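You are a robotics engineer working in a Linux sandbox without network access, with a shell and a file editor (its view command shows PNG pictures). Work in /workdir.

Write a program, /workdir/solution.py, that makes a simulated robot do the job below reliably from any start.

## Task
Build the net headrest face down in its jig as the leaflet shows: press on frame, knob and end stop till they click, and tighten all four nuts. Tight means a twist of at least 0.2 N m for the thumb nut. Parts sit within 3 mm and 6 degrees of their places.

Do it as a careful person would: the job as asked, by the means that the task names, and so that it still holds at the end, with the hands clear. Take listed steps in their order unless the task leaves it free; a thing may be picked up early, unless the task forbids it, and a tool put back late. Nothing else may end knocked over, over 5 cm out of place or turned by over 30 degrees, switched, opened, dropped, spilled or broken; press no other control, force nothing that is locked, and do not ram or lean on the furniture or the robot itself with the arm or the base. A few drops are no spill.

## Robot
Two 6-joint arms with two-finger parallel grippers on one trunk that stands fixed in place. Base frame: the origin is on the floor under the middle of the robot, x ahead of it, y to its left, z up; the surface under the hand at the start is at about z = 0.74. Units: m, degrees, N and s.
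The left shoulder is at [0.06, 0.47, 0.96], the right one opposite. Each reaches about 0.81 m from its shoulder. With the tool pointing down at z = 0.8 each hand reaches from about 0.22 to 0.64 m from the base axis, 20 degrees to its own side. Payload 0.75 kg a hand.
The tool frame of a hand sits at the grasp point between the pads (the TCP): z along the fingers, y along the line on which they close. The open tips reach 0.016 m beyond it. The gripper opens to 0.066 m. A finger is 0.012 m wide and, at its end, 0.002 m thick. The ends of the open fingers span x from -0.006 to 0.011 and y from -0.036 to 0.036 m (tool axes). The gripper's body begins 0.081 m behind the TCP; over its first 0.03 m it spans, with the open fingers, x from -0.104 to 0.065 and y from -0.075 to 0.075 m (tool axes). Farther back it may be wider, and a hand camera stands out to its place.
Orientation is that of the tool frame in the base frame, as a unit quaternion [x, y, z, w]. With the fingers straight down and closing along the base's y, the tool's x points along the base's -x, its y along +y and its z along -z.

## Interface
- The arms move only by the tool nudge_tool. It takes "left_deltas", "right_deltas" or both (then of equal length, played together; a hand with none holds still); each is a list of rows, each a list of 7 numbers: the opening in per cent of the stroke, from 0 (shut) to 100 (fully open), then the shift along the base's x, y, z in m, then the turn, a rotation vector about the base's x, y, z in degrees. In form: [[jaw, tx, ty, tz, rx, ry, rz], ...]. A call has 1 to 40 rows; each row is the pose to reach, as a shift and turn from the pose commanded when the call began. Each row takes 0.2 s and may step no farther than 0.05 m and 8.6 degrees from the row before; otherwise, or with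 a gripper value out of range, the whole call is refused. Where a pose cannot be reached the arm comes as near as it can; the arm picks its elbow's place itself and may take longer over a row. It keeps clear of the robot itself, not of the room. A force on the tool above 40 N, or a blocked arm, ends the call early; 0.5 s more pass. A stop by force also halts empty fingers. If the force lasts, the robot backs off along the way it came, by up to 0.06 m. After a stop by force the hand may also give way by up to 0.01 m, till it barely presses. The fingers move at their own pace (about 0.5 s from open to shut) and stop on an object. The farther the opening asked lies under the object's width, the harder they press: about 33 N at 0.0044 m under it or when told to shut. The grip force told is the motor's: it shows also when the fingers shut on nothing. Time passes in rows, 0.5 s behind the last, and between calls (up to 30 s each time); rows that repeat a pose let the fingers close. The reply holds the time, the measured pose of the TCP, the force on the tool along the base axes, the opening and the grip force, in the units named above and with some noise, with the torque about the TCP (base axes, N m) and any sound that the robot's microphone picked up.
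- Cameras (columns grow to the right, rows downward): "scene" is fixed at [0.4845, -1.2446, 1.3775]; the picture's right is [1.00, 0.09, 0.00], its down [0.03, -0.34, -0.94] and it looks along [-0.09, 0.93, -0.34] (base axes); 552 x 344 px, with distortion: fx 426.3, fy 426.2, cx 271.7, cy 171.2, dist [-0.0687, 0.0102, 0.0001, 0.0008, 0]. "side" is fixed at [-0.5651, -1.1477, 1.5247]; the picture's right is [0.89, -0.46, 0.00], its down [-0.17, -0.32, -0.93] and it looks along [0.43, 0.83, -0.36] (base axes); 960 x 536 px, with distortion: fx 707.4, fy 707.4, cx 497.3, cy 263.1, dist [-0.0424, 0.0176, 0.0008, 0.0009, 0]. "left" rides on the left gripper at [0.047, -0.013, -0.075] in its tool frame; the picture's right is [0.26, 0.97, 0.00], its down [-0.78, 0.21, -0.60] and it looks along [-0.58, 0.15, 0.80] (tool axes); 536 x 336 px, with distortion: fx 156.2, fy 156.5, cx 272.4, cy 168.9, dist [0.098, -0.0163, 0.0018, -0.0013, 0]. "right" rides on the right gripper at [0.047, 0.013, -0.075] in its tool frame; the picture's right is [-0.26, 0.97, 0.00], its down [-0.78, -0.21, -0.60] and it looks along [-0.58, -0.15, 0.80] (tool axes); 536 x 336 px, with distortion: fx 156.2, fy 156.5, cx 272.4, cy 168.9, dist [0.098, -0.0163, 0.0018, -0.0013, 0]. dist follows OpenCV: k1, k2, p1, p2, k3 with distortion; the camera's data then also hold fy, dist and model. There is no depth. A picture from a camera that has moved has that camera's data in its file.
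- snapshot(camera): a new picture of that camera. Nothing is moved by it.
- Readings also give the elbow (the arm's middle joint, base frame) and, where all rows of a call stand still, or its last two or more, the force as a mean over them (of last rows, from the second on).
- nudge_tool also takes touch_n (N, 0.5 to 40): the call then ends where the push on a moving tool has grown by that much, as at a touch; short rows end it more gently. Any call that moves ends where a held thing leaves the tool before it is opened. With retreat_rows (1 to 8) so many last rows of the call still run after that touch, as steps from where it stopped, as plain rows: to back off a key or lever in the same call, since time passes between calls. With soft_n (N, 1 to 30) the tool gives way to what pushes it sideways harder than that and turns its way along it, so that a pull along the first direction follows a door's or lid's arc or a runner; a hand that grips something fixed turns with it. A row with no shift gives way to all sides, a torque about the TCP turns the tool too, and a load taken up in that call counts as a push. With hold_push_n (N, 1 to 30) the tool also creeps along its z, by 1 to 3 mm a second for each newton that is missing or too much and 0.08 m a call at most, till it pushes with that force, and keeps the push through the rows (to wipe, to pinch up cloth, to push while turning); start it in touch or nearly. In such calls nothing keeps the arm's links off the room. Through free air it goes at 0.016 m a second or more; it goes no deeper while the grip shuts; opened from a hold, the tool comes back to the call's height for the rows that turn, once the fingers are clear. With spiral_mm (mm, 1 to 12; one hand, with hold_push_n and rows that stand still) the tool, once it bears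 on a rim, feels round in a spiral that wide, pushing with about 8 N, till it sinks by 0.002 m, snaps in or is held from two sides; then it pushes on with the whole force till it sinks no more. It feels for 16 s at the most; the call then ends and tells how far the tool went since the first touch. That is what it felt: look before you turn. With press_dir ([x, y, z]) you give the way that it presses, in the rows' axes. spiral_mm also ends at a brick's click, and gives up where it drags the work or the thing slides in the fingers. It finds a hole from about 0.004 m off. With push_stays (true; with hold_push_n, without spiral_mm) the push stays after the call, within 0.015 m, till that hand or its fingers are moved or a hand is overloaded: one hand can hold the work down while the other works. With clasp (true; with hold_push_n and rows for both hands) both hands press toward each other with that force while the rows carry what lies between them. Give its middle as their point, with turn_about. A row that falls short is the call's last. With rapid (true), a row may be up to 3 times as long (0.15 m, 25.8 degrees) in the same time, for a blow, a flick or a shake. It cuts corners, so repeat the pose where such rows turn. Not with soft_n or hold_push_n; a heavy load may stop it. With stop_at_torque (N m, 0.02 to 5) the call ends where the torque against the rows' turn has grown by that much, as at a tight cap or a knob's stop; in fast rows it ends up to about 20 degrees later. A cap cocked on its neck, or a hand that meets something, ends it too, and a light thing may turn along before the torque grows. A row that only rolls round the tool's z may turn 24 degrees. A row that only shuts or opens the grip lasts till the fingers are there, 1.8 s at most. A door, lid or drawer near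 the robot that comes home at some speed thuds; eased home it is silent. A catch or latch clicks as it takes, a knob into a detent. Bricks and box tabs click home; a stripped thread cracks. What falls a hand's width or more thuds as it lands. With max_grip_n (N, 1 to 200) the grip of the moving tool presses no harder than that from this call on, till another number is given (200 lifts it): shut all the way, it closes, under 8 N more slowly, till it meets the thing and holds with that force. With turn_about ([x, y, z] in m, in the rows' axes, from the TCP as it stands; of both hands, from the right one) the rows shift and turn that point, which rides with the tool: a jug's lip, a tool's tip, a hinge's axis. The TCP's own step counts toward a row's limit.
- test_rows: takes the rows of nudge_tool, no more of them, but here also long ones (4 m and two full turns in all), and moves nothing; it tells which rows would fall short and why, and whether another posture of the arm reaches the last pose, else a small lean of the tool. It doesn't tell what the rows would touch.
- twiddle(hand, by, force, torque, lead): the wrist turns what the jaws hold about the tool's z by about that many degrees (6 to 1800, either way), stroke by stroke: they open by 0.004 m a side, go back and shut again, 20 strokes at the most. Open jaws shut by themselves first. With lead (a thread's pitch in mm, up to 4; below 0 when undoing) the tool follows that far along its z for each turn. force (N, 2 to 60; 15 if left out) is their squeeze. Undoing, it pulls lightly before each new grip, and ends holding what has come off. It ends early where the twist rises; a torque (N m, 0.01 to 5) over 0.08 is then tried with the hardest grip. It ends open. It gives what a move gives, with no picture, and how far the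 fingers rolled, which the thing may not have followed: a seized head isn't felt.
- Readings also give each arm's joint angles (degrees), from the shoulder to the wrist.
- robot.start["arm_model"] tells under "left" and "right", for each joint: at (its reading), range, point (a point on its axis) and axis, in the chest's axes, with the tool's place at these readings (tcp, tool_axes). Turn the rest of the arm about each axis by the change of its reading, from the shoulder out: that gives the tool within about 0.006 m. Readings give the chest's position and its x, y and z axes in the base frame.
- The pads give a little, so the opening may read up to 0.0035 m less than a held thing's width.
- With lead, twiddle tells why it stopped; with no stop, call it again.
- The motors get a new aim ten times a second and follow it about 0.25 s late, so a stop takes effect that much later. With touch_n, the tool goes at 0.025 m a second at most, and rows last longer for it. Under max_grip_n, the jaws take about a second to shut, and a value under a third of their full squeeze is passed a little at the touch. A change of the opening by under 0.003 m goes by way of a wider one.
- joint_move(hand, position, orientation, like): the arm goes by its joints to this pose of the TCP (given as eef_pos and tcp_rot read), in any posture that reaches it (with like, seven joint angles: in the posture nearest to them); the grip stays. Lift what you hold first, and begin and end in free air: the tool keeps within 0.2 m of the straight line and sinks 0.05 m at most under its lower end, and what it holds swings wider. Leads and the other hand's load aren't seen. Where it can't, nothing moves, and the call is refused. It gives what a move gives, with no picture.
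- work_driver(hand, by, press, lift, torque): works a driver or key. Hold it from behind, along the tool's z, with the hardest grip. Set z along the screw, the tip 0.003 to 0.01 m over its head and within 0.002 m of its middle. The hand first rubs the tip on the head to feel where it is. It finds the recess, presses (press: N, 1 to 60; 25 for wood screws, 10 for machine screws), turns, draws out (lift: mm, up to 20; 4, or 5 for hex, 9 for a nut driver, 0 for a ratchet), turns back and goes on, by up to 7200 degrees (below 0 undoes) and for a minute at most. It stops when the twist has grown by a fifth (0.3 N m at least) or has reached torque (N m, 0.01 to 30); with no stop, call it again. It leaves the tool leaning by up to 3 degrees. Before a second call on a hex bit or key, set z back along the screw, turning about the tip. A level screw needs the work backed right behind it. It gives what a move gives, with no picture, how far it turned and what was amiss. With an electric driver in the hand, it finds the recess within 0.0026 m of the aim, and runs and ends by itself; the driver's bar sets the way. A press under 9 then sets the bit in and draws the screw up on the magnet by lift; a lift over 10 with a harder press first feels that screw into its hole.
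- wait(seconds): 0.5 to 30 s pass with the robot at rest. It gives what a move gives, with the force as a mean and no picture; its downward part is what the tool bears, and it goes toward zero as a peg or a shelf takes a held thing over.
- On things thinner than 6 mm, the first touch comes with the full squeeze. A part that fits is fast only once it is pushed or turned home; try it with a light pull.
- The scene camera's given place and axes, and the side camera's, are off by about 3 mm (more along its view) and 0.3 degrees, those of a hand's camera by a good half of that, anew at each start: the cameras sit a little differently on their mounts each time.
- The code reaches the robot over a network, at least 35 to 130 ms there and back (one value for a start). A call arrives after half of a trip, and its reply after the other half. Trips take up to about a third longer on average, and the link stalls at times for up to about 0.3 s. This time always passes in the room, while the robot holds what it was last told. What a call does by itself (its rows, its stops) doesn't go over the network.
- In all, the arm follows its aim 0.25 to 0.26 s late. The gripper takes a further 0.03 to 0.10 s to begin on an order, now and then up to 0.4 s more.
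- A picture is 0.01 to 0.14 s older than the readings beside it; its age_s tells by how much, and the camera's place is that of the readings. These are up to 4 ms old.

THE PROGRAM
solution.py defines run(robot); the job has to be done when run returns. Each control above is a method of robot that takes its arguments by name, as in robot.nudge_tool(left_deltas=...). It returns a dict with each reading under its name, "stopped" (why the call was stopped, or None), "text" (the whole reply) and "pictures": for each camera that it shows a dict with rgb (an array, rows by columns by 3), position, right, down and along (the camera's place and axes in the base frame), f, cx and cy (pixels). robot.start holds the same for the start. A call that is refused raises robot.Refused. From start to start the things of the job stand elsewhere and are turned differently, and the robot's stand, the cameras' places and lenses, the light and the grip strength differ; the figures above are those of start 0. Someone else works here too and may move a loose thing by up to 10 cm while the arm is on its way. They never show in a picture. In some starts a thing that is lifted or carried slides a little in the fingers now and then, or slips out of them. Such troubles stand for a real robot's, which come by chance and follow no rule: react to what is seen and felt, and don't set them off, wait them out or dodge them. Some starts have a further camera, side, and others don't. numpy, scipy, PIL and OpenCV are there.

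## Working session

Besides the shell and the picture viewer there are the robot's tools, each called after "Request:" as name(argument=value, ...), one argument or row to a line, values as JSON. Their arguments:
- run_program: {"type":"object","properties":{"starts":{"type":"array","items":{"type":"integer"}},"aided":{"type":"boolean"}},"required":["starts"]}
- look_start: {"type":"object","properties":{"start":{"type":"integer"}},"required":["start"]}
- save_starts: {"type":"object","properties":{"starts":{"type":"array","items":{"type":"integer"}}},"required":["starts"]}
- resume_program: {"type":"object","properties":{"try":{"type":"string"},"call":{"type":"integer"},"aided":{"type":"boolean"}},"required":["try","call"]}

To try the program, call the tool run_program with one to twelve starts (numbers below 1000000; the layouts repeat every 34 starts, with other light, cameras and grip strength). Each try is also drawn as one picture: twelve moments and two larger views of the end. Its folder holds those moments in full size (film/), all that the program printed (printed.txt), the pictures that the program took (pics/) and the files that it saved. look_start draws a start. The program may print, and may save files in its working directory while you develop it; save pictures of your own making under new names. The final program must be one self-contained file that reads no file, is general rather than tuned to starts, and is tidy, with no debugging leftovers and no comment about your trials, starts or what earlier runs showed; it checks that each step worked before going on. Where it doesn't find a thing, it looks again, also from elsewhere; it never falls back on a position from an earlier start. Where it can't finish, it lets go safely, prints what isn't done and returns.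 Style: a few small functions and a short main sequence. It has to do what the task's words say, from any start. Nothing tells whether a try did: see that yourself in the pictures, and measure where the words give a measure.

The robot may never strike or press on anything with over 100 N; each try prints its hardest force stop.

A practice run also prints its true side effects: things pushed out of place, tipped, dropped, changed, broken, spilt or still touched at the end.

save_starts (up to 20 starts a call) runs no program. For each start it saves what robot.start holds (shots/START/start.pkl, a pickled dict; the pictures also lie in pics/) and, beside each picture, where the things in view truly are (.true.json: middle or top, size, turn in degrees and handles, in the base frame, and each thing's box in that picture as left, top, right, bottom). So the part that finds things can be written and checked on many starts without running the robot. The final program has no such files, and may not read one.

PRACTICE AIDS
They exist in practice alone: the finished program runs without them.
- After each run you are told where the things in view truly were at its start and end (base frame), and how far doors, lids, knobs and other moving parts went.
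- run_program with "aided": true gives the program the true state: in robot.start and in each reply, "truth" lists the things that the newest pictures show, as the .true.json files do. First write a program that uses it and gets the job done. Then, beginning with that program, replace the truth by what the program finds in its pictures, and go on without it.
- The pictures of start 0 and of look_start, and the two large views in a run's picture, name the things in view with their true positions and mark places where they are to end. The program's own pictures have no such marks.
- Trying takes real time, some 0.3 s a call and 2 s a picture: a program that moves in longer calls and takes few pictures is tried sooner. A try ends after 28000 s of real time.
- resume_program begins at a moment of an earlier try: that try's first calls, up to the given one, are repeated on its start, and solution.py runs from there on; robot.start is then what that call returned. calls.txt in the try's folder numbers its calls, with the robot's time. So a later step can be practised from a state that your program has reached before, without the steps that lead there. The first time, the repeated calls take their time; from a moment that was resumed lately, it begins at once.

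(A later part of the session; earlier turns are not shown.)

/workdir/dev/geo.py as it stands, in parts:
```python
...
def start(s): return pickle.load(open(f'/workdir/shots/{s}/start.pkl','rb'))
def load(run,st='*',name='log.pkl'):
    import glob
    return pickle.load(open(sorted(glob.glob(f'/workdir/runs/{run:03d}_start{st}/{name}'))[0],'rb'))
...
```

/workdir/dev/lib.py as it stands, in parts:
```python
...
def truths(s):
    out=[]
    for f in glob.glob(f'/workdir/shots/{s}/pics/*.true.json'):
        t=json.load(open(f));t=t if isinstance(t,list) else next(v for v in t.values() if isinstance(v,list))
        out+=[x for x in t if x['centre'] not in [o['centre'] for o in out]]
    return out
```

```bash
cd /workdir; cat dev/src/f_plan.py dev/lib.py dev/truth.py dev/t.py dev/xlib.py dev/tail.py dev/cal.py
```

```text
# ---------------------------------------------------------------- planning

TILTS = np.arange(-56, 65, 8.0)


def clearance(poses, balls, bodies, enough=10.0):
    """For each pose of the balls, their least distance from the bodies and the table, up to enough."""
    centres = apply(poses, balls[:, :3])
    radii = np.broadcast_to(balls[:, 3], centres.shape[:-1])
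    gaps = np.minimum(centres[..., 2] - radii, enough)
    corners = list(itertools.product(*zip(centres.reshape(-1, 3).min(0), centres.reshape(-1, 3).max(0))))
    for shape, pose in bodies:
        box, margin = apply(inv(pose), corners), radii.max() + enough
        if (box.min(0) < shape.high + margin).all() and (box.max(0) > shape.low - margin).all():
            local = apply(inv(pose), centres)
            near = np.maximum(shape.low - local, local - shape.high).max(-1) - radii < gaps
            gaps[near] = np.minimum(gaps[near], shape.distance(local[near]) - radii[near])
    return gaps.min(-1)


def padded_gripper(opening):
    """The gripper's balls, with more room to spare the farther they are from the fingertips."""
    balls = gripper_balls(opening)
    balls[:, 3] += (16 - balls[:, 2]).clip(0, 100) * 0.05
    return balls


def grip_pose(x, y, z, yaw, tilt):
    """The tool's pose on a part, with the lower corner of its fingertips at the height z."""
    lean = turn("z", yaw) @ turn("y", 180 - tilt) @ inv(shift(*PAD))
    return shift(x, y, z - apply(lean, FINGER[:2])[..., 2].min(-1)) @ lean


def pose_costs(cell, hand, tools, opening, bodies, lifts):
    """What it costs to come down to each tool pose: infinite where it is out of reach or blocked."""
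    room = cell.calibration.room(hand, shift(z=np.array([-3, lifts[-1]])) @ tools[..., None, :, :]).min(-1)
    costs = np.where(room > 0, (1 - room / 15).clip(0) ** 2, np.inf)
    if (room > 0).any():
        gap = clearance(shift(z=np.array(lifts)) @ tools[room > 0][:, None], padded_gripper(opening), bodies, 4).min(-1)
        costs[room > 0] += np.where(gap > 0, (1 - gap / 4) ** 2, np.inf)
    return costs


class Plan:
    """A way for one hand to take a part from one pose to another."""

    def __init__(self, cost, hand=None, grip=None, width=None, opening=None, start=None, goal=None):
        self.cost, self.hand, self.grip, self.width, self.opening = cost, hand, grip, width, opening
        self.start, self.goal = start, goal


def plan_carry(cell, part, start, goal, sunk=0.0, hands=SHOULDERS):
    """The best grip for carrying a part from start to goal, where it is let go sunk above its place."""
    kind, best = part.kind, Plan(np.inf)
    others, twins = cell.obstacles(part), turn("z", np.array(kind.twins))
    starts, goals = start @ twins, goal @ twins
    for hand, (x, y, z, yaw, width, cost), flip in itertools.product(hands, kind.grips, HALF_TURN[:3 - len(twins[:2])]):
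        grips = grip_pose(x, y, z, yaw + flip, TILTS)
        costs = cost + ((TILTS + 8) / 30) ** 2 + (TILTS.clip(16) / 16 - 1) ** 2 / 2
        put = pose_costs(cell, hand, goals[:, None] @ grips, width + 6, others, (sunk, sunk + 12, 35))
        own = clearance(shift(z=100) @ grips, padded_gripper(width + 14), [(kind.shape, shift(z=100))])
        costs = np.where(own > 0, costs + put.min(0), np.inf)
        for spare, extra in ((20, 0), (11, 0.7)):
            if costs.min() + extra < best.cost:
                opening = min(width + spare, 66)
                take = pose_costs(cell, hand, starts[:, None] @ grips, opening, others, (0, 12, 30))
                totals = costs + extra + take.min(0)
                k = totals.argmin()
                if totals[k] < best.cost:
                    best = Plan(totals[k], hand, grips[k], width, opening,
                                starts[take[:, k].argmin()], goals[put[:, k].argmin()])
    return best


import pickle,json,glob,time,sys
from geo import load,sheet,start
for f in sorted(glob.glob('/workdir/dev/src/*.py')): exec(compile(open(f).read(),f,'exec'))
np.set_printoptions(precision=2,suppress=True,linewidth=200)
exec(open('/workdir/dev/truth.py').read())
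def truths(s):
    out=[]
    for f in glob.glob(f'/workdir/shots/{s}/pics/*.true.json'):
        t=json.load(open(f));t=t if isinstance(t,list) else next(v for v in t.values() if isinstance(v,list))
        out+=[x for x in t if x['centre'] not in [o['centre'] for o in out]]
    return out
NAMES={'net panel':PANEL,'neck cushion':CUSHION,'tilt pawl':TILT_PAWL,'collar saddle':SADDLE,'lift pawl':LIFT_PAWL,'headrest post':POST,'collar cover':COVER,'pivot liner':LINER,'pivot clamp':CLAMP,'headrest frame':FRAME,'coat knob':KNOB,'end stop':END_STOP,'thumb nut':NUT}
def true_pose(t):
    k=NAMES[t['name']];return shift(t['centre'][0]*1e3,t['centre'][1]*1e3,740)@turn('z',t['yaw']+90)@shift(90*(k is POST))@k.rest
from lib import *
class Part:
    def __init__(s,k,p): s.kind=k;s.pose=p
class Cell:
    def obstacles(s,part): return [(JIG,np.eye(4)),(LEAFLET,np.eye(4)),(STAND,inv(s.calibration.jig()))]+[(p.kind.shape,p.pose) for p in s.parts if p is not part]
SE=[(PANEL,0,0,9,0,0),(CUSHION,-28.7,0,12,0,5),(FRAME,0,0,25,0,0),(TILT_PAWL,-21.3,0,39.3,0,3),(LINER,-42.1,40.2,39.3,0,3.5),(LINER,-42.1,-40.2,39.3,0,3.5),(SADDLE,-150,0,55.5,0,0),(LIFT_PAWL,-150,0,63.5,0,0),(POST,-42,0,45.5,0,0),(CLAMP,-42.1,52.3,56.7,0,0),(CLAMP,-42.1,-52.3,56.7,180,0),(COVER,-150,0,91.5,0,0),(NUT,-42,64,70,0,0),(NUT,-42,-64,70,0,0),(END_STOP,-220,0,91.5,0,0),(KNOB,-92,0,91.5,0,0)]
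print('   ',' '.join(f'{s[0].name[:7]:7}' for s in SE))
for s in (6,11,16,24,26,33,12,4,5,19,9,18,0,1,15,25,28,8,10,13,14,17,20,21,22,23,29,30,32,27,2,3,7,31):
    T=truths(s);c=Cell();c.calibration=Calibration();c.calibration.values[:2]=np.array([t for t in T if t['name']=='headrest post'][0]['centre'][:2])*1e3+[45,400]
    c.parts=[Part(NAMES[t['name']],inv(c.calibration.jig())@true_pose(t)) for t in T];todo=list(c.parts);o=[];t0=time.time()
    for k,x,y,z,a,sunk in SE:
        g=shift(x,y,z)@turn('z',a);P=[(plan_carry(c,p,p.pose,g,sunk),p) for p in todo if p.kind is k]
        if not P: o.append('?      ');continue
        pl,p=min(P,key=lambda a:a[0].cost);p.pose=g;todo.remove(p)
        o.append('XXXXXXX' if pl.hand is None else f"{pl.hand[0]}{np.degrees(np.arcsin(-pl.grip[2,0])):+03.0f}/{pl.cost:<2.0f}")
    print(f'{s:3}',*o,'%.0f'%(time.time()-t0))
import numpy as np, pickle, time, os
from scipy.spatial.transform import Rotation as Rot
np.set_printoptions(precision=4,suppress=True,linewidth=200)
DOWN=np.diag([-1.,1,-1])
def Rz(a): return Rot.from_euler('z',a,degrees=True).as_matrix()
def Ry(a): return Rot.from_euler('y',a,degrees=True).as_matrix()
def Rx(a): return Rot.from_euler('x',a,degrees=True).as_matrix()
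def ori(yaw=0,pitch=0): return Rz(yaw)@Ry(-pitch)@DOWN
LOG=[]
def log(kind,r,**k):
    LOG.append(dict(kind=kind,r=r,**k))
def save(name='log.pkl'): pickle.dump(LOG,open(name,'wb'))
class Arm:
    def __init__(s,robot,h):
        s.robot=robot;s.h=h;s.r=robot.start
        s.p=s.pos();s.R=s.rot();s.jaw=100
    def pos(s): return np.array(s.r[s.h+'_eef_pos'])
    def rot(s): return Rot.from_quat(s.r[s.h+'_tcp_rot']).as_matrix()
    def go(s,p=None,R=None,jaw=None,step=0.04,hold=0,**kw):
        p=s.p if p is None else np.array(p,float); R=s.R if R is None else R
        if jaw is not None: s.jaw=jaw
        d=p-s.p; rv=Rot.from_matrix(R@s.R.T).as_rotvec(degrees=True)
        n=int(max(1,np.ceil(np.linalg.norm(d)/step),np.ceil(np.linalg.norm(rv)/8)))
        rows=[[s.jaw,*(d*min(i,n)/n),*(rv*min(i,n)/n)] for i in range(1,n+1+hold)]
        rows=[[float(x) for x in r] for r in rows]
        s.r=s.robot.nudge_tool(**{s.h+'_deltas':rows},**kw)
        s.p=p;s.R=R
        log('go',s.r,h=s.h,p=p,R=R,jaw=s.jaw)
        if s.r['stopped'] or 'out of reach' in s.r['text']: print('STOP',s.r['stopped']); s.p=s.pos(); s.R=s.rot()
        return s.r
    def snap(s,cam=None):
        r=s.robot.snapshot(camera=cam or s.h); log('snap',r,h=s.h); return r
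SIDE={'left':-1,'right':1}
def shoulder(h): return np.array([0.06,-0.47*SIDE[h],0.96])
def fk(h,q):
    s=SIDE[h]
    A=Rz(s*q[0])@Ry(q[1]); B=A@Ry(q[3]); C=B@Rz(s*q[4])@Ry(q[5])@Rz(s*q[6])
    return shoulder(h)+A@[0.05955,0,0.3]+B@[0,0,0.3]+C@[0,0,0.1998],C
def ik(h,p,R):
    s=SIDE[h]; w=np.array(p)-R[:,2]*0.1998-shoulder(h)
    a=np.degrees(np.arctan2(w[1],w[0])); r=np.hypot(w[0],w[1]); d=np.linalg.norm(w)
    l1=np.hypot(0.05955,0.3); off=np.degrees(np.arctan2(0.05955,0.3))
    c=(d*d-l1*l1-0.09)/(2*l1*0.3)
    if abs(c)>1: return None
    e=np.arccos(c)
    q2=np.degrees(np.arctan2(r,w[2])-np.arctan2(0.3*np.sin(e),l1+0.3*c))-off
    q4=np.degrees(e)+off
    W=(Rz(a)@Ry(q2+q4)).T@R
    q5,q6,q7=Rot.from_matrix(W).as_euler('ZYZ',degrees=True)
    return np.array([s*a,q2,0,q4,s*q5,q6,s*q7])
def ok(h,p,R):
    q=ik(h,p,R)
    return q is not None and q[1]<68 and q[3]>22 and 8<q[5]<122 and abs(q[6])<170 and abs(q[4])<170
def settle(arm,p,R,n=2):
    p=np.array(p,float)
    arm.go(p,R)
    for i in range(n):
        e=p-arm.pos()
        if np.linalg.norm(e)<0.003 or not ok(arm.h,arm.p+e,R): break
        arm.go(arm.p+e,R)
def azim(h,p):
    d=np.array(p[:2])-shoulder(h)[:2]; return np.degrees(np.arctan2(d[1],d[0]))
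def rows_q(arm,qs,jaw=100):
    rows=[]
    for q in qs:
        p,R=fk(arm.h,q)
        rows.append([float(x) for x in [jaw,*(p-arm.p),*Rot.from_matrix(R@arm.R.T).as_rotvec(degrees=True)]])
    arm.p,arm.R=p,R
    return rows

_run=run
def run(robot):
    try: _run(robot)
    except Exception:
        import traceback; print(traceback.format_exc()[-700:])
    finally: save()
from vz import *
import time
out={}
for st,J in ((16,(478,75)),(0,(528,-25)),(3,(628,-25))):
    V=[mask(v) for v in shots(10,st)];M=jig();C=Calibration();C.guess[:2]=C.values[:2]=J
    V=[v for k,v in enumerate(V) if st!=16 or k<22 or 29<=k<51];t=time.time()
    for v in V:
        v.pose=C.camera(v.h,v.q)[0];D=C.doubt(v.h,v.q);reach=int(np.clip(3+8*np.sqrt(np.trace(D[3:,3:])),4,30))
        mv,v.sh,v.I=fit(v,[(M,C.jig())],v.pose,D*2+np.diag([1,1,1,.1,.1,.1]),reach=reach);p=v.pose;v.pose=inv(mv)@v.pose
        v.inn=apply(mv,C.tool(v.h,v.q)[:3,3])-C.tool(v.h,v.q)[:3,3]
        C.learn(v.h,v.q,v.pose,v.I)
    print(st,time.time()-t,C.values[:3]);print(C.values[3:].reshape(2,-1));print(np.sqrt(np.diag(C.covariance))[:21])
    print(' share',np.array([v.sh for v in V]))
    print(' innov',np.array([np.linalg.norm(v.inn) for v in V]).round(1))
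    E=[to_twist(inv(C.camera(h,q)[0])@C.jig()@s) for h,q,s,w in C.sightings]
    print(' chi',np.array([e@s[3]@e for e,s in zip(E,C.sightings)]).round(0),np.std(E,0))
    out[st]=C.values
pickle.dump(out,open('cal.pkl','wb'))
```

View /workdir/dev/leaflet_flat.png

```text
read_image /workdir/dev/leaflet_flat.png failed: ret.returncode=1, ret.stderr=b'convert: the picture is 5000x3150 pixels; each side may be at most 4096\n'
```

View /workdir/start0/pics/000_side.png

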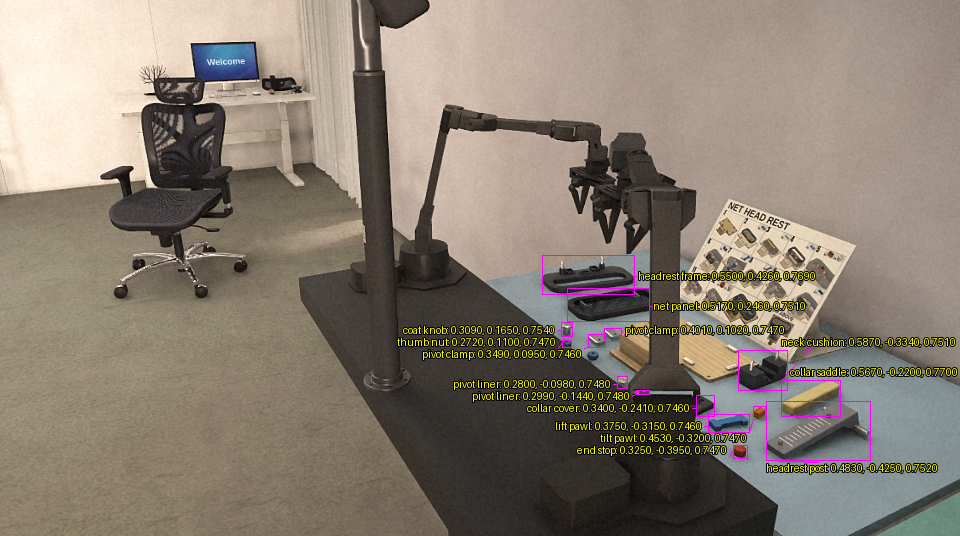

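```bash
cd /workdir/dev; cat geo.py fr.py; cat > q.py <<'E'
from lib import *
for s in (0,16,3,31):
    T=truths(s);J=np.array([t for t in T if t['name']=='headrest post'][0]['centre'][:2])*1e3+[45,400]
    print(s,J,[(t['name'],*np.round(np.array(t['centre'][:2])*1e3-J).astype(int).tolist(),round(t['yaw']+90)) for t in T])
E
python q.py
```

```text
import numpy as np, cv2, pickle, json
from scipy.spatial.transform import Rotation as Rot
np.set_printoptions(precision=4,suppress=True,linewidth=200)
def K(p): return np.array([[p['f'],0,p['cx']],[0,p.get('fy',p['f']),p['cy']],[0,0,1.]])
def camR(p):
    R=np.array([p['right'],p['down'],p['along']],float).T
    u,_,v=np.linalg.svd(R); return u@v
def ray(p,uv):
    uv=np.array(uv,float).reshape(-1,1,2)
    n=cv2.undistortPointsIter(uv,K(p),np.array(p['dist'],float),None,None,(3,50,1e-9)).reshape(-1,2)
    d=np.c_[n,np.ones(len(n))]@camR(p).T
    return d/np.linalg.norm(d,axis=1)[:,None]
def proj(p,X):
    X=(np.array(X,float).reshape(-1,3)-p['position'])@camR(p)
    return cv2.projectPoints(X,np.zeros(3),np.zeros(3),K(p),np.array(p['dist'],float))[0].reshape(-1,2)
def onz(p,uv,z):
    d=ray(p,uv); o=np.array(p['position'])
    return o+d*((z-o[2])/d[:,2])[:,None]
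def tri(obs):
    A=np.zeros((3,3));b=np.zeros(3)
    for p,uv in obs:
        d=ray(p,uv)[0];M=np.eye(3)-np.outer(d,d);A+=M;b+=M@np.array(p['position'])
    return np.linalg.solve(A,b)
def start(s): return pickle.load(open(f'/workdir/shots/{s}/start.pkl','rb'))
def load(run,st='*',name='log.pkl'):
    import glob
    return pickle.load(open(sorted(glob.glob(f'/workdir/runs/{run:03d}_start{st}/{name}'))[0],'rb'))
def snaps(L): return [next(iter(l['r']['pictures'].values())) for l in L if l['kind']=='snap']
def sheet(ims,n,name='m.png',label=True):
    ims=[np.ascontiguousarray(i).copy() for i in ims]
    H=max(i.shape[0] for i in ims);W=max(i.shape[1] for i in ims)
    ims=[cv2.copyMakeBorder(i,0,H-i.shape[0],0,W-i.shape[1],0) for i in ims]
    if label is not False:
        for k,i in enumerate(ims): cv2.putText(i,str(k) if label is True else str(label[k]),(3,16),0,0.55,(255,0,255),1)
    while len(ims)%n: ims.append(ims[0]*0)
    cv2.imwrite('/workdir/dev/'+name,np.vstack([np.hstack(ims[i:i+n]) for i in range(0,len(ims),n)])[...,::-1])
def plane(p,o,ex,ey,w,h,res):
    u,v=np.meshgrid((np.arange(w)-w/2)*res,(np.arange(h)-h/2)*res)
    X=np.array(o)+u.reshape(-1,1)*ex+v.reshape(-1,1)*ey
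    uv=proj(p,X); c=(X-p['position'])@camR(p); uv[np.hypot(c[:,0],c[:,1])>2.2*c[:,2]]=-10
    return cv2.remap(p['rgb'],uv.reshape(h,w,2).astype('f4'),None,cv2.INTER_CUBIC)
from vz import *
def meas(r,h):
    q=np.delete(r[h+'_joint angles'],2)*SENSES[h];P=links(h,q);seen=inv(P[-1])@P;ax=seen[range(6),:3,AXES];J=np.c_[np.radians(np.cross(seen[:,:3,3],ax)),ax].T
    return q+np.linalg.solve(J.T@J+np.eye(6),J.T@to_twist(inv(P[-1])@toolread(r,h)))
ims=[]
for st in (0,3):
  L=[l for l in load(11,st) if l['kind'] in('fr','wait')]
  for h in SENSES:
    w=[i for i in range(2,len(L)) if L[i]['kind']==L[i-1]['kind']=='wait' and L[i-2]['kind']=='fr']
    print(st,h,'joint',np.std([np.delete(np.subtract(L[i]['r'][h+'_joint angles'],L[i-1]['r'][h+'_joint angles']),2) for i in w],0)/1.41,'pose',np.std([to_twist(inv(toolread(L[i]['r'],h))@toolread(L[i-1]['r'],h)) for i in w],0)/1.41)
    c=np.array([np.delete(l['q'][h],2)*SENSES[h] for l in L]);m=np.array([meas(l['r'],h) for l in L])
    for j in range(6):
        im=np.full((240,300,3),255,'u1');sx=(150,40,70,90,70,90)[j];sy=(200,40,100,200,150,200)[j]
        cv2.line(im,(150,0),(150,240),(200,200,200));cv2.line(im,(0,120),(300,120),(200,200,200))
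        for i in range(1,len(L)):
            if i%42: cv2.circle(im,(int(150+sx*(m[i,j]-m[i-1,j])),int(120-sy*(c[i,j]-m[i,j]))),3 if L[i]['kind']=='fr' else 1,[(255,0,0),(0,150,0),(0,0,255)][i//42],-1 if L[i].get('hold',1) else 1)
        cv2.putText(im,f'x+-{150/sx:.1f} y+-{120/sy:.1f}',(5,230),0,.45,(0,0,0));ims.append(im)
    print('  torque',*[weight_torques(links(h,m[i])) for i in (0,42,84)])
sheet(ims,6)
0 [528. -25.] [('net panel', -11, 271, 265), ('neck cushion', 59, -309, 96), ('tilt pawl', -75, -295, -80), ('collar saddle', 39, -195, -87), ('lift pawl', -153, -290, -10), ('headrest post', -45, -400, 0), ('collar cover', -188, -216, 96), ('pivot liner', -229, -119, 173), ('pivot clamp', -127, 127, -7), ('pivot liner', -248, -73, 36), ('pivot clamp', -179, 120, -4), ('headrest frame', 22, 451, 260), ('coat knob', -219, 190, 134), ('end stop', -203, -370, 192), ('thumb nut', -256, 135, 233), ('thumb nut', -124, -86, 172)]
16 [478.  75.] [('net panel', -48, 253, 91), ('neck cushion', -76, -299, 264), ('tilt pawl', 145, -486, 10), ('collar saddle', 82, -229, 43), ('lift pawl', -203, -475, 34), ('headrest post', -45, -400, 0), ('collar cover', -130, -192, 30), ('pivot liner', -264, -249, -78), ('pivot clamp', -113, 92, 250), ('pivot liner', -205, 7, 255), ('pivot clamp', -234, 106, 133), ('headrest frame', -74, 458, 252), ('coat knob', -175, -98, 83), ('end stop', -227, -189, 165), ('thumb nut', -216, -237, -21), ('thumb nut', -235, 266, 84)]
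3 [628. -25.] [('net panel', -91, 234, 92), ('neck cushion', -8, -308, 87), ('tilt pawl', -185, -383, 67), ('collar saddle', 26, -221, 101), ('lift pawl', -156, -308, 10), ('headrest post', -45, -400, 0), ('collar cover', -110, -208, 67), ('pivot liner', -204, -219, 185), ('pivot clamp', -117, 89, 66), ('pivot liner', -257, -114, 32), ('pivot clamp', -231, 126, 21), ('headrest frame', -75, 439, 122), ('coat knob', -266, 329, 33), ('end stop', -241, -404, 124), ('thumb nut', -227, 2, -81), ('thumb nut', -252, 59, -49)]
31 [ 578. -175.] [('net panel', -60, 227, 89), ('neck cushion', 131, -307, -87), ('tilt pawl', -45, -317, 121), ('collar saddle', 17, -210, 80), ('lift pawl', -235, -228, 12), ('headrest post', -45, -400, 0), ('collar cover', -122, -213, 100), ('pivot liner', -225, 143, -75), ('pivot clamp', -158, 110, -38), ('pivot liner', 16, -269, -88), ('pivot clamp', -241, -164, 141), ('headrest frame', -54, 397, 95), ('coat knob', -253, 234, 217), ('end stop', -150, -107, 45), ('thumb nut', -208, 0, 146), ('thumb nut', -179, -507, 261)]
```

```bash
cd /workdir/dev; python -c "
import cv2
i=cv2.imread('leaflet.png');print(i.shape)
s=1400/i.shape[1];cv2.imwrite('m.png',cv2.resize(i,None,fx=s,fy=s,interpolation=cv2.INTER_AREA))"; cat ../runs/011_start0/calls.txt | head -8; python - <<'E'
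import sys; sys.path.insert(0,'/workdir/dev')
from geo import *
L=load(11,0)
print(L[5]['r']['text'])
print(L[5]['r'].keys())
E
```

```text
(1800, 2600, 3)
1 1.4 s joint_move
2 3.4 s joint_move
3 4.6 s joint_move
4 5.9 s joint_move
5 6.9 s nudge_tool
6 8.0 s wait
7 9.6 s wait
8 13.1 s wait
clock: 6.9
left_eef_pos: [0.322, 0.3537, 0.8568]
left_tcp_rot: [0.205, 0.978, 0.006, -0.023]
left_ft_force: [0.7, -0.4, 2.6]
left_wrist_torque: [-0.07, -0.09, -0.03]
left_width: 0.0659
left_grasp_force: 0.1
left_joint angles: [24.0, 2.6, 0.0, 129.3, -0.1, 50.8, 0.3]
left_elbow: [0.1269, 0.4399, 1.2571]
right_eef_pos: [0.3275, -0.3513, 0.8665]
right_tcp_rot: [-0.204, 0.979, -0.001, -0.006]
right_ft_force: [2.1, 0.3, 3.2]
right_wrist_torque: [-0.12, 0.15, -0.05]
right_width: 0.0659
right_grasp_force: 0.1
right_joint angles: [23.9, 1.1, 0.0, 128.9, 0.0, 50.8, 0.3]
right_elbow: [0.1201, -0.444, 1.2591]
left joints allow a turn about the tool's z of: [170.0, -170.0]
right joints allow a turn about the tool's z of: [170.0, -170.0]
chest position: [0.0002, 0.0001, 0.9599]
chest axes: [[1.0, 0.0, 0.0], [0.0, 1.0, 0.0], [0.0, 0.0, 1.0]]
dict_keys(['stopped', 'text', 'clock', 'left_eef_pos', 'left_tcp_rot', 'left_ft_force', 'left_wrist_torque', 'left_width', 'left_grasp_force', 'left_joint angles', 'left_elbow', 'right_eef_pos', 'right_tcp_rot', 'right_ft_force', 'right_wrist_torque', 'right_width', 'right_grasp_force', 'right_joint angles', 'right_elbow', "left joints allow a turn about the tool's z of", "right joints allow a turn about the tool's z of", 'chest position', 'chest axes', 'truth', 'pictures'])
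```

View /workdir/dev/m.png

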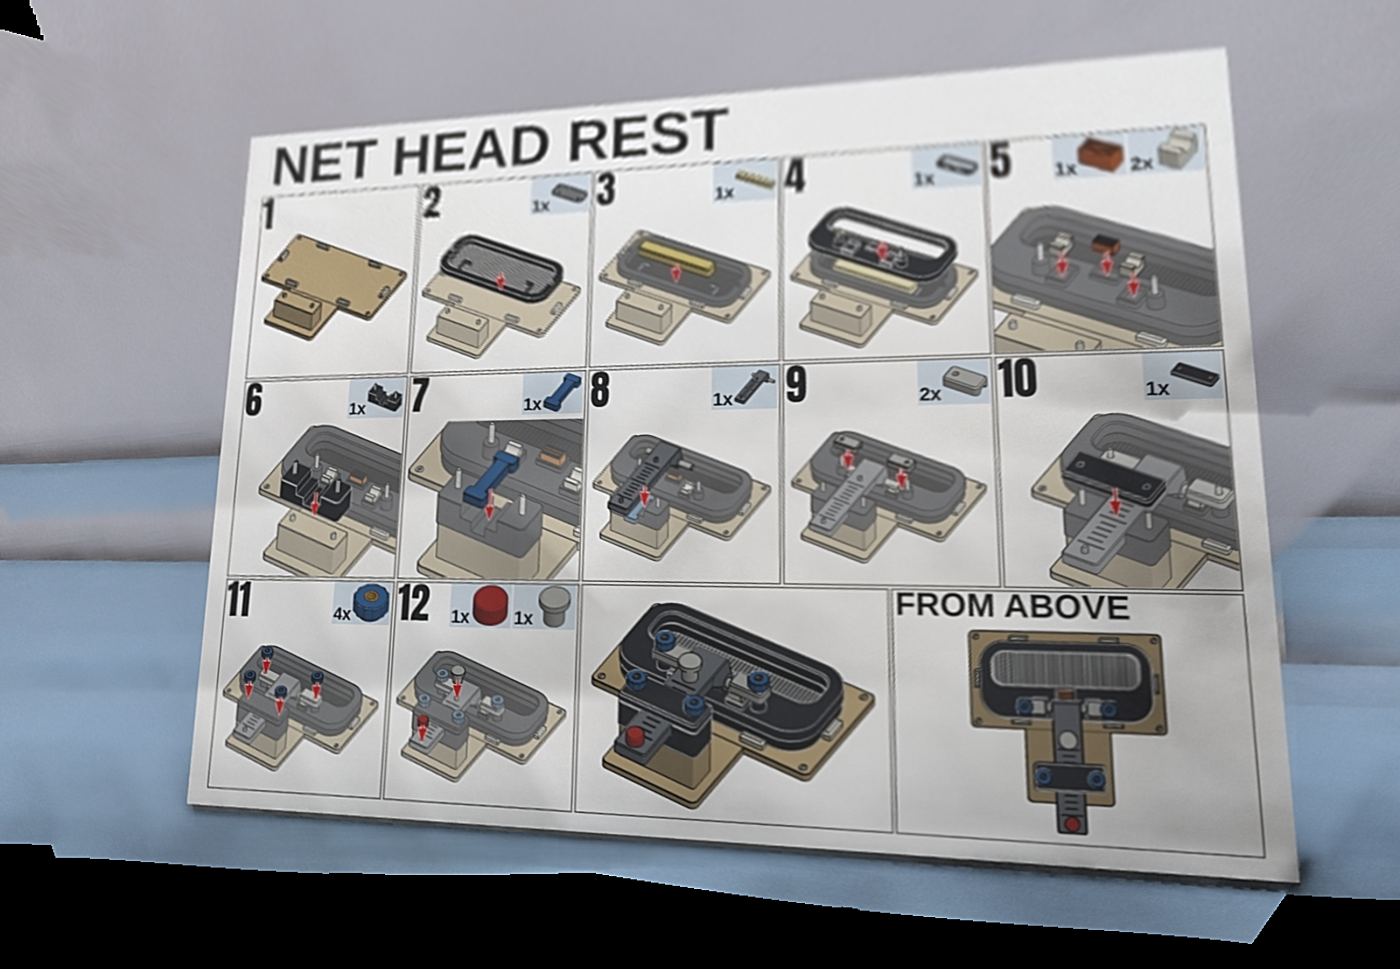

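```bash
cd /workdir; df -h . | tail -1; ls runs/010_start0 runs/010_start0/pics | head -24; ls runs/010_start0/pics | wc -l; cd dev; python - <<'E'
from lib import *
for s in (0,1,2,3,4,5,6,31):
    r=start(s);print(s,r['left_eef_pos'],r['left_joint angles'],r['right_eef_pos'],r['right_joint angles'])
print([(j['range']) for j in r['arm_model']['left']['joints']] if 'joints' in r['arm_model']['left'] else r['arm_model']['left'])
L=load(10,0)
print([ (l['jaw'],l['r'][l['h']+'_width']) for l in L if l['kind']=='go' and l['jaw']!=100][:10])
print([l['r'].get('truth') for l in L if l['kind']=='snap'][3][:2])
E
```

```text
/dev/vda        252G  2.0G   80G   3% /
runs/010_start0:
calls.txt
film
film.png
log.pkl
pics
printed.txt
solution.py

runs/010_start0/pics:
000_left.json
000_left.png
000_right.json
000_right.png
000_scene.json
000_scene.png
000_side.json
000_side.png
006_left.json
006_left.png
009_left.json
009_left.png
012_left.json
012_left.png
96
0 [0.4302, 0.2687, 1.0121] [28.5, 13.1, 0.0, 82.0, 0.1, 85.9, 28.3] [0.2808, -0.066, 1.0582] [61.3, 21.8, 0.0, 60.3, 0.1, 98.9, 61.0]
1 [0.3322, 0.2534, 1.0641] [38.5, -1.8, 0.0, 91.4, 0.0, 91.1, 38.3] [0.3457, -0.0631, 0.9747] [54.9, 29.9, 0.0, 63.2, 0.2, 87.9, 54.5]
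2 [0.3181, 0.1535, 1.0646] [50.8, 10.3, 0.0, 75.9, -0.1, 94.7, 50.7] [0.3303, -0.1238, 1.038] [52.0, 16.5, 0.0, 72.1, 0.1, 92.3, 51.7]
3 [0.3168, 0.1565, 1.0528] [50.7, 9.6, 0.0, 79.2, 0.0, 92.1, 50.4] [0.3366, -0.1037, 0.9753] [52.9, 21.5, 0.0, 76.7, 0.1, 82.8, 52.6]
4 [0.3966, 0.3727, 1.0099] [16.1, -0.3, 0.0, 100.1, 0.0, 81.2, 16.0] [0.2879, 0.0117, 0.9738] [64.7, 39.6, 0.0, 46.5, 0.1, 95.0, 64.4]
5 [0.424, 0.3459, 1.0415] [18.8, 5.5, 0.0, 86.8, 0.1, 88.6, 18.7] [0.3523, -0.017, 1.007] [57.1, 44.3, 0.0, 31.5, 0.0, 105.3, 56.9]
6 [0.3122, 0.3616, 1.0069] [23.3, -14.4, 0.0, 115.7, -0.1, 79.5, 23.2] [0.2878, 0.0087, 0.9947] [64.5, 39.4, 0.0, 42.8, 0.0, 98.8, 64.3]
31 [0.3408, 0.0896, 1.0039] [53.6, 24.0, 0.0, 67.2, 0.0, 89.8, 53.3] [0.404, -0.2691, 1.0287] [30.3, 8.3, 0.0, 85.5, -0.1, 87.1, 30.1]
{'at': [53.57, 23.98, 0.0, 67.21, 0.05, 89.77, 53.25], 'range': [[-175.0, 175.0], [-104.0, 70.0], [0.0, 0.0], [2.0, 178.0], [-175.0, 175.0], [-105.0, 126.0], [-175.0, 175.0]], 'point': [[0.06, 0.47, -0.0481], [0.06, 0.47, 0.0], [0.06, 0.47, 0.0], [0.1647, 0.3281, 0.2499], [0.2835, 0.1672, 0.2457], [0.3429, 0.0868, 0.2437], [0.3418, 0.0882, 0.1389]], 'axis': [[0.0, 0.0, -1.0], [0.8046, 0.5939, 0.0], [0.0, 0.0, 0.0], [0.8046, 0.5939, 0.0], [-0.5938, 0.8044, 0.0208], [0.8045, 0.5939, -0.0008], [0.0106, -0.013, 0.9999]], 'slides': [False, False, False, False, False, False, False], 'tcp': [0.3408, 0.0894, 0.0439], 'tool_axes': [[-0.9999, 0.0046, 0.0099], [0.0047, 0.9999, 0.013], [-0.0098, 0.013, -0.9999]]}
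[(60, 0.0399), (30, 0.0199), (10, 0.0061), (60, 0.0399), (30, 0.0199), (10, 0.0061), (60, 0.0397), (30, 0.0197), (10, 0.0073), (60, 0.0399)]
[{'name': 'net panel', 'centre': [0.517, 0.246, 0.751], 'size': [0.26, 0.12, 0.023], 'yaw': 175.0, 'tilt': 0, 'foot_top_z': [0.74, 0.763]}, {'name': 'neck cushion', 'centre': [0.587, -0.334, 0.751], 'size': [0.16, 0.028, 0.022], 'yaw': 6.0, 'tilt': 0, 'foot_top_z': [0.74, 0.762]}]
```

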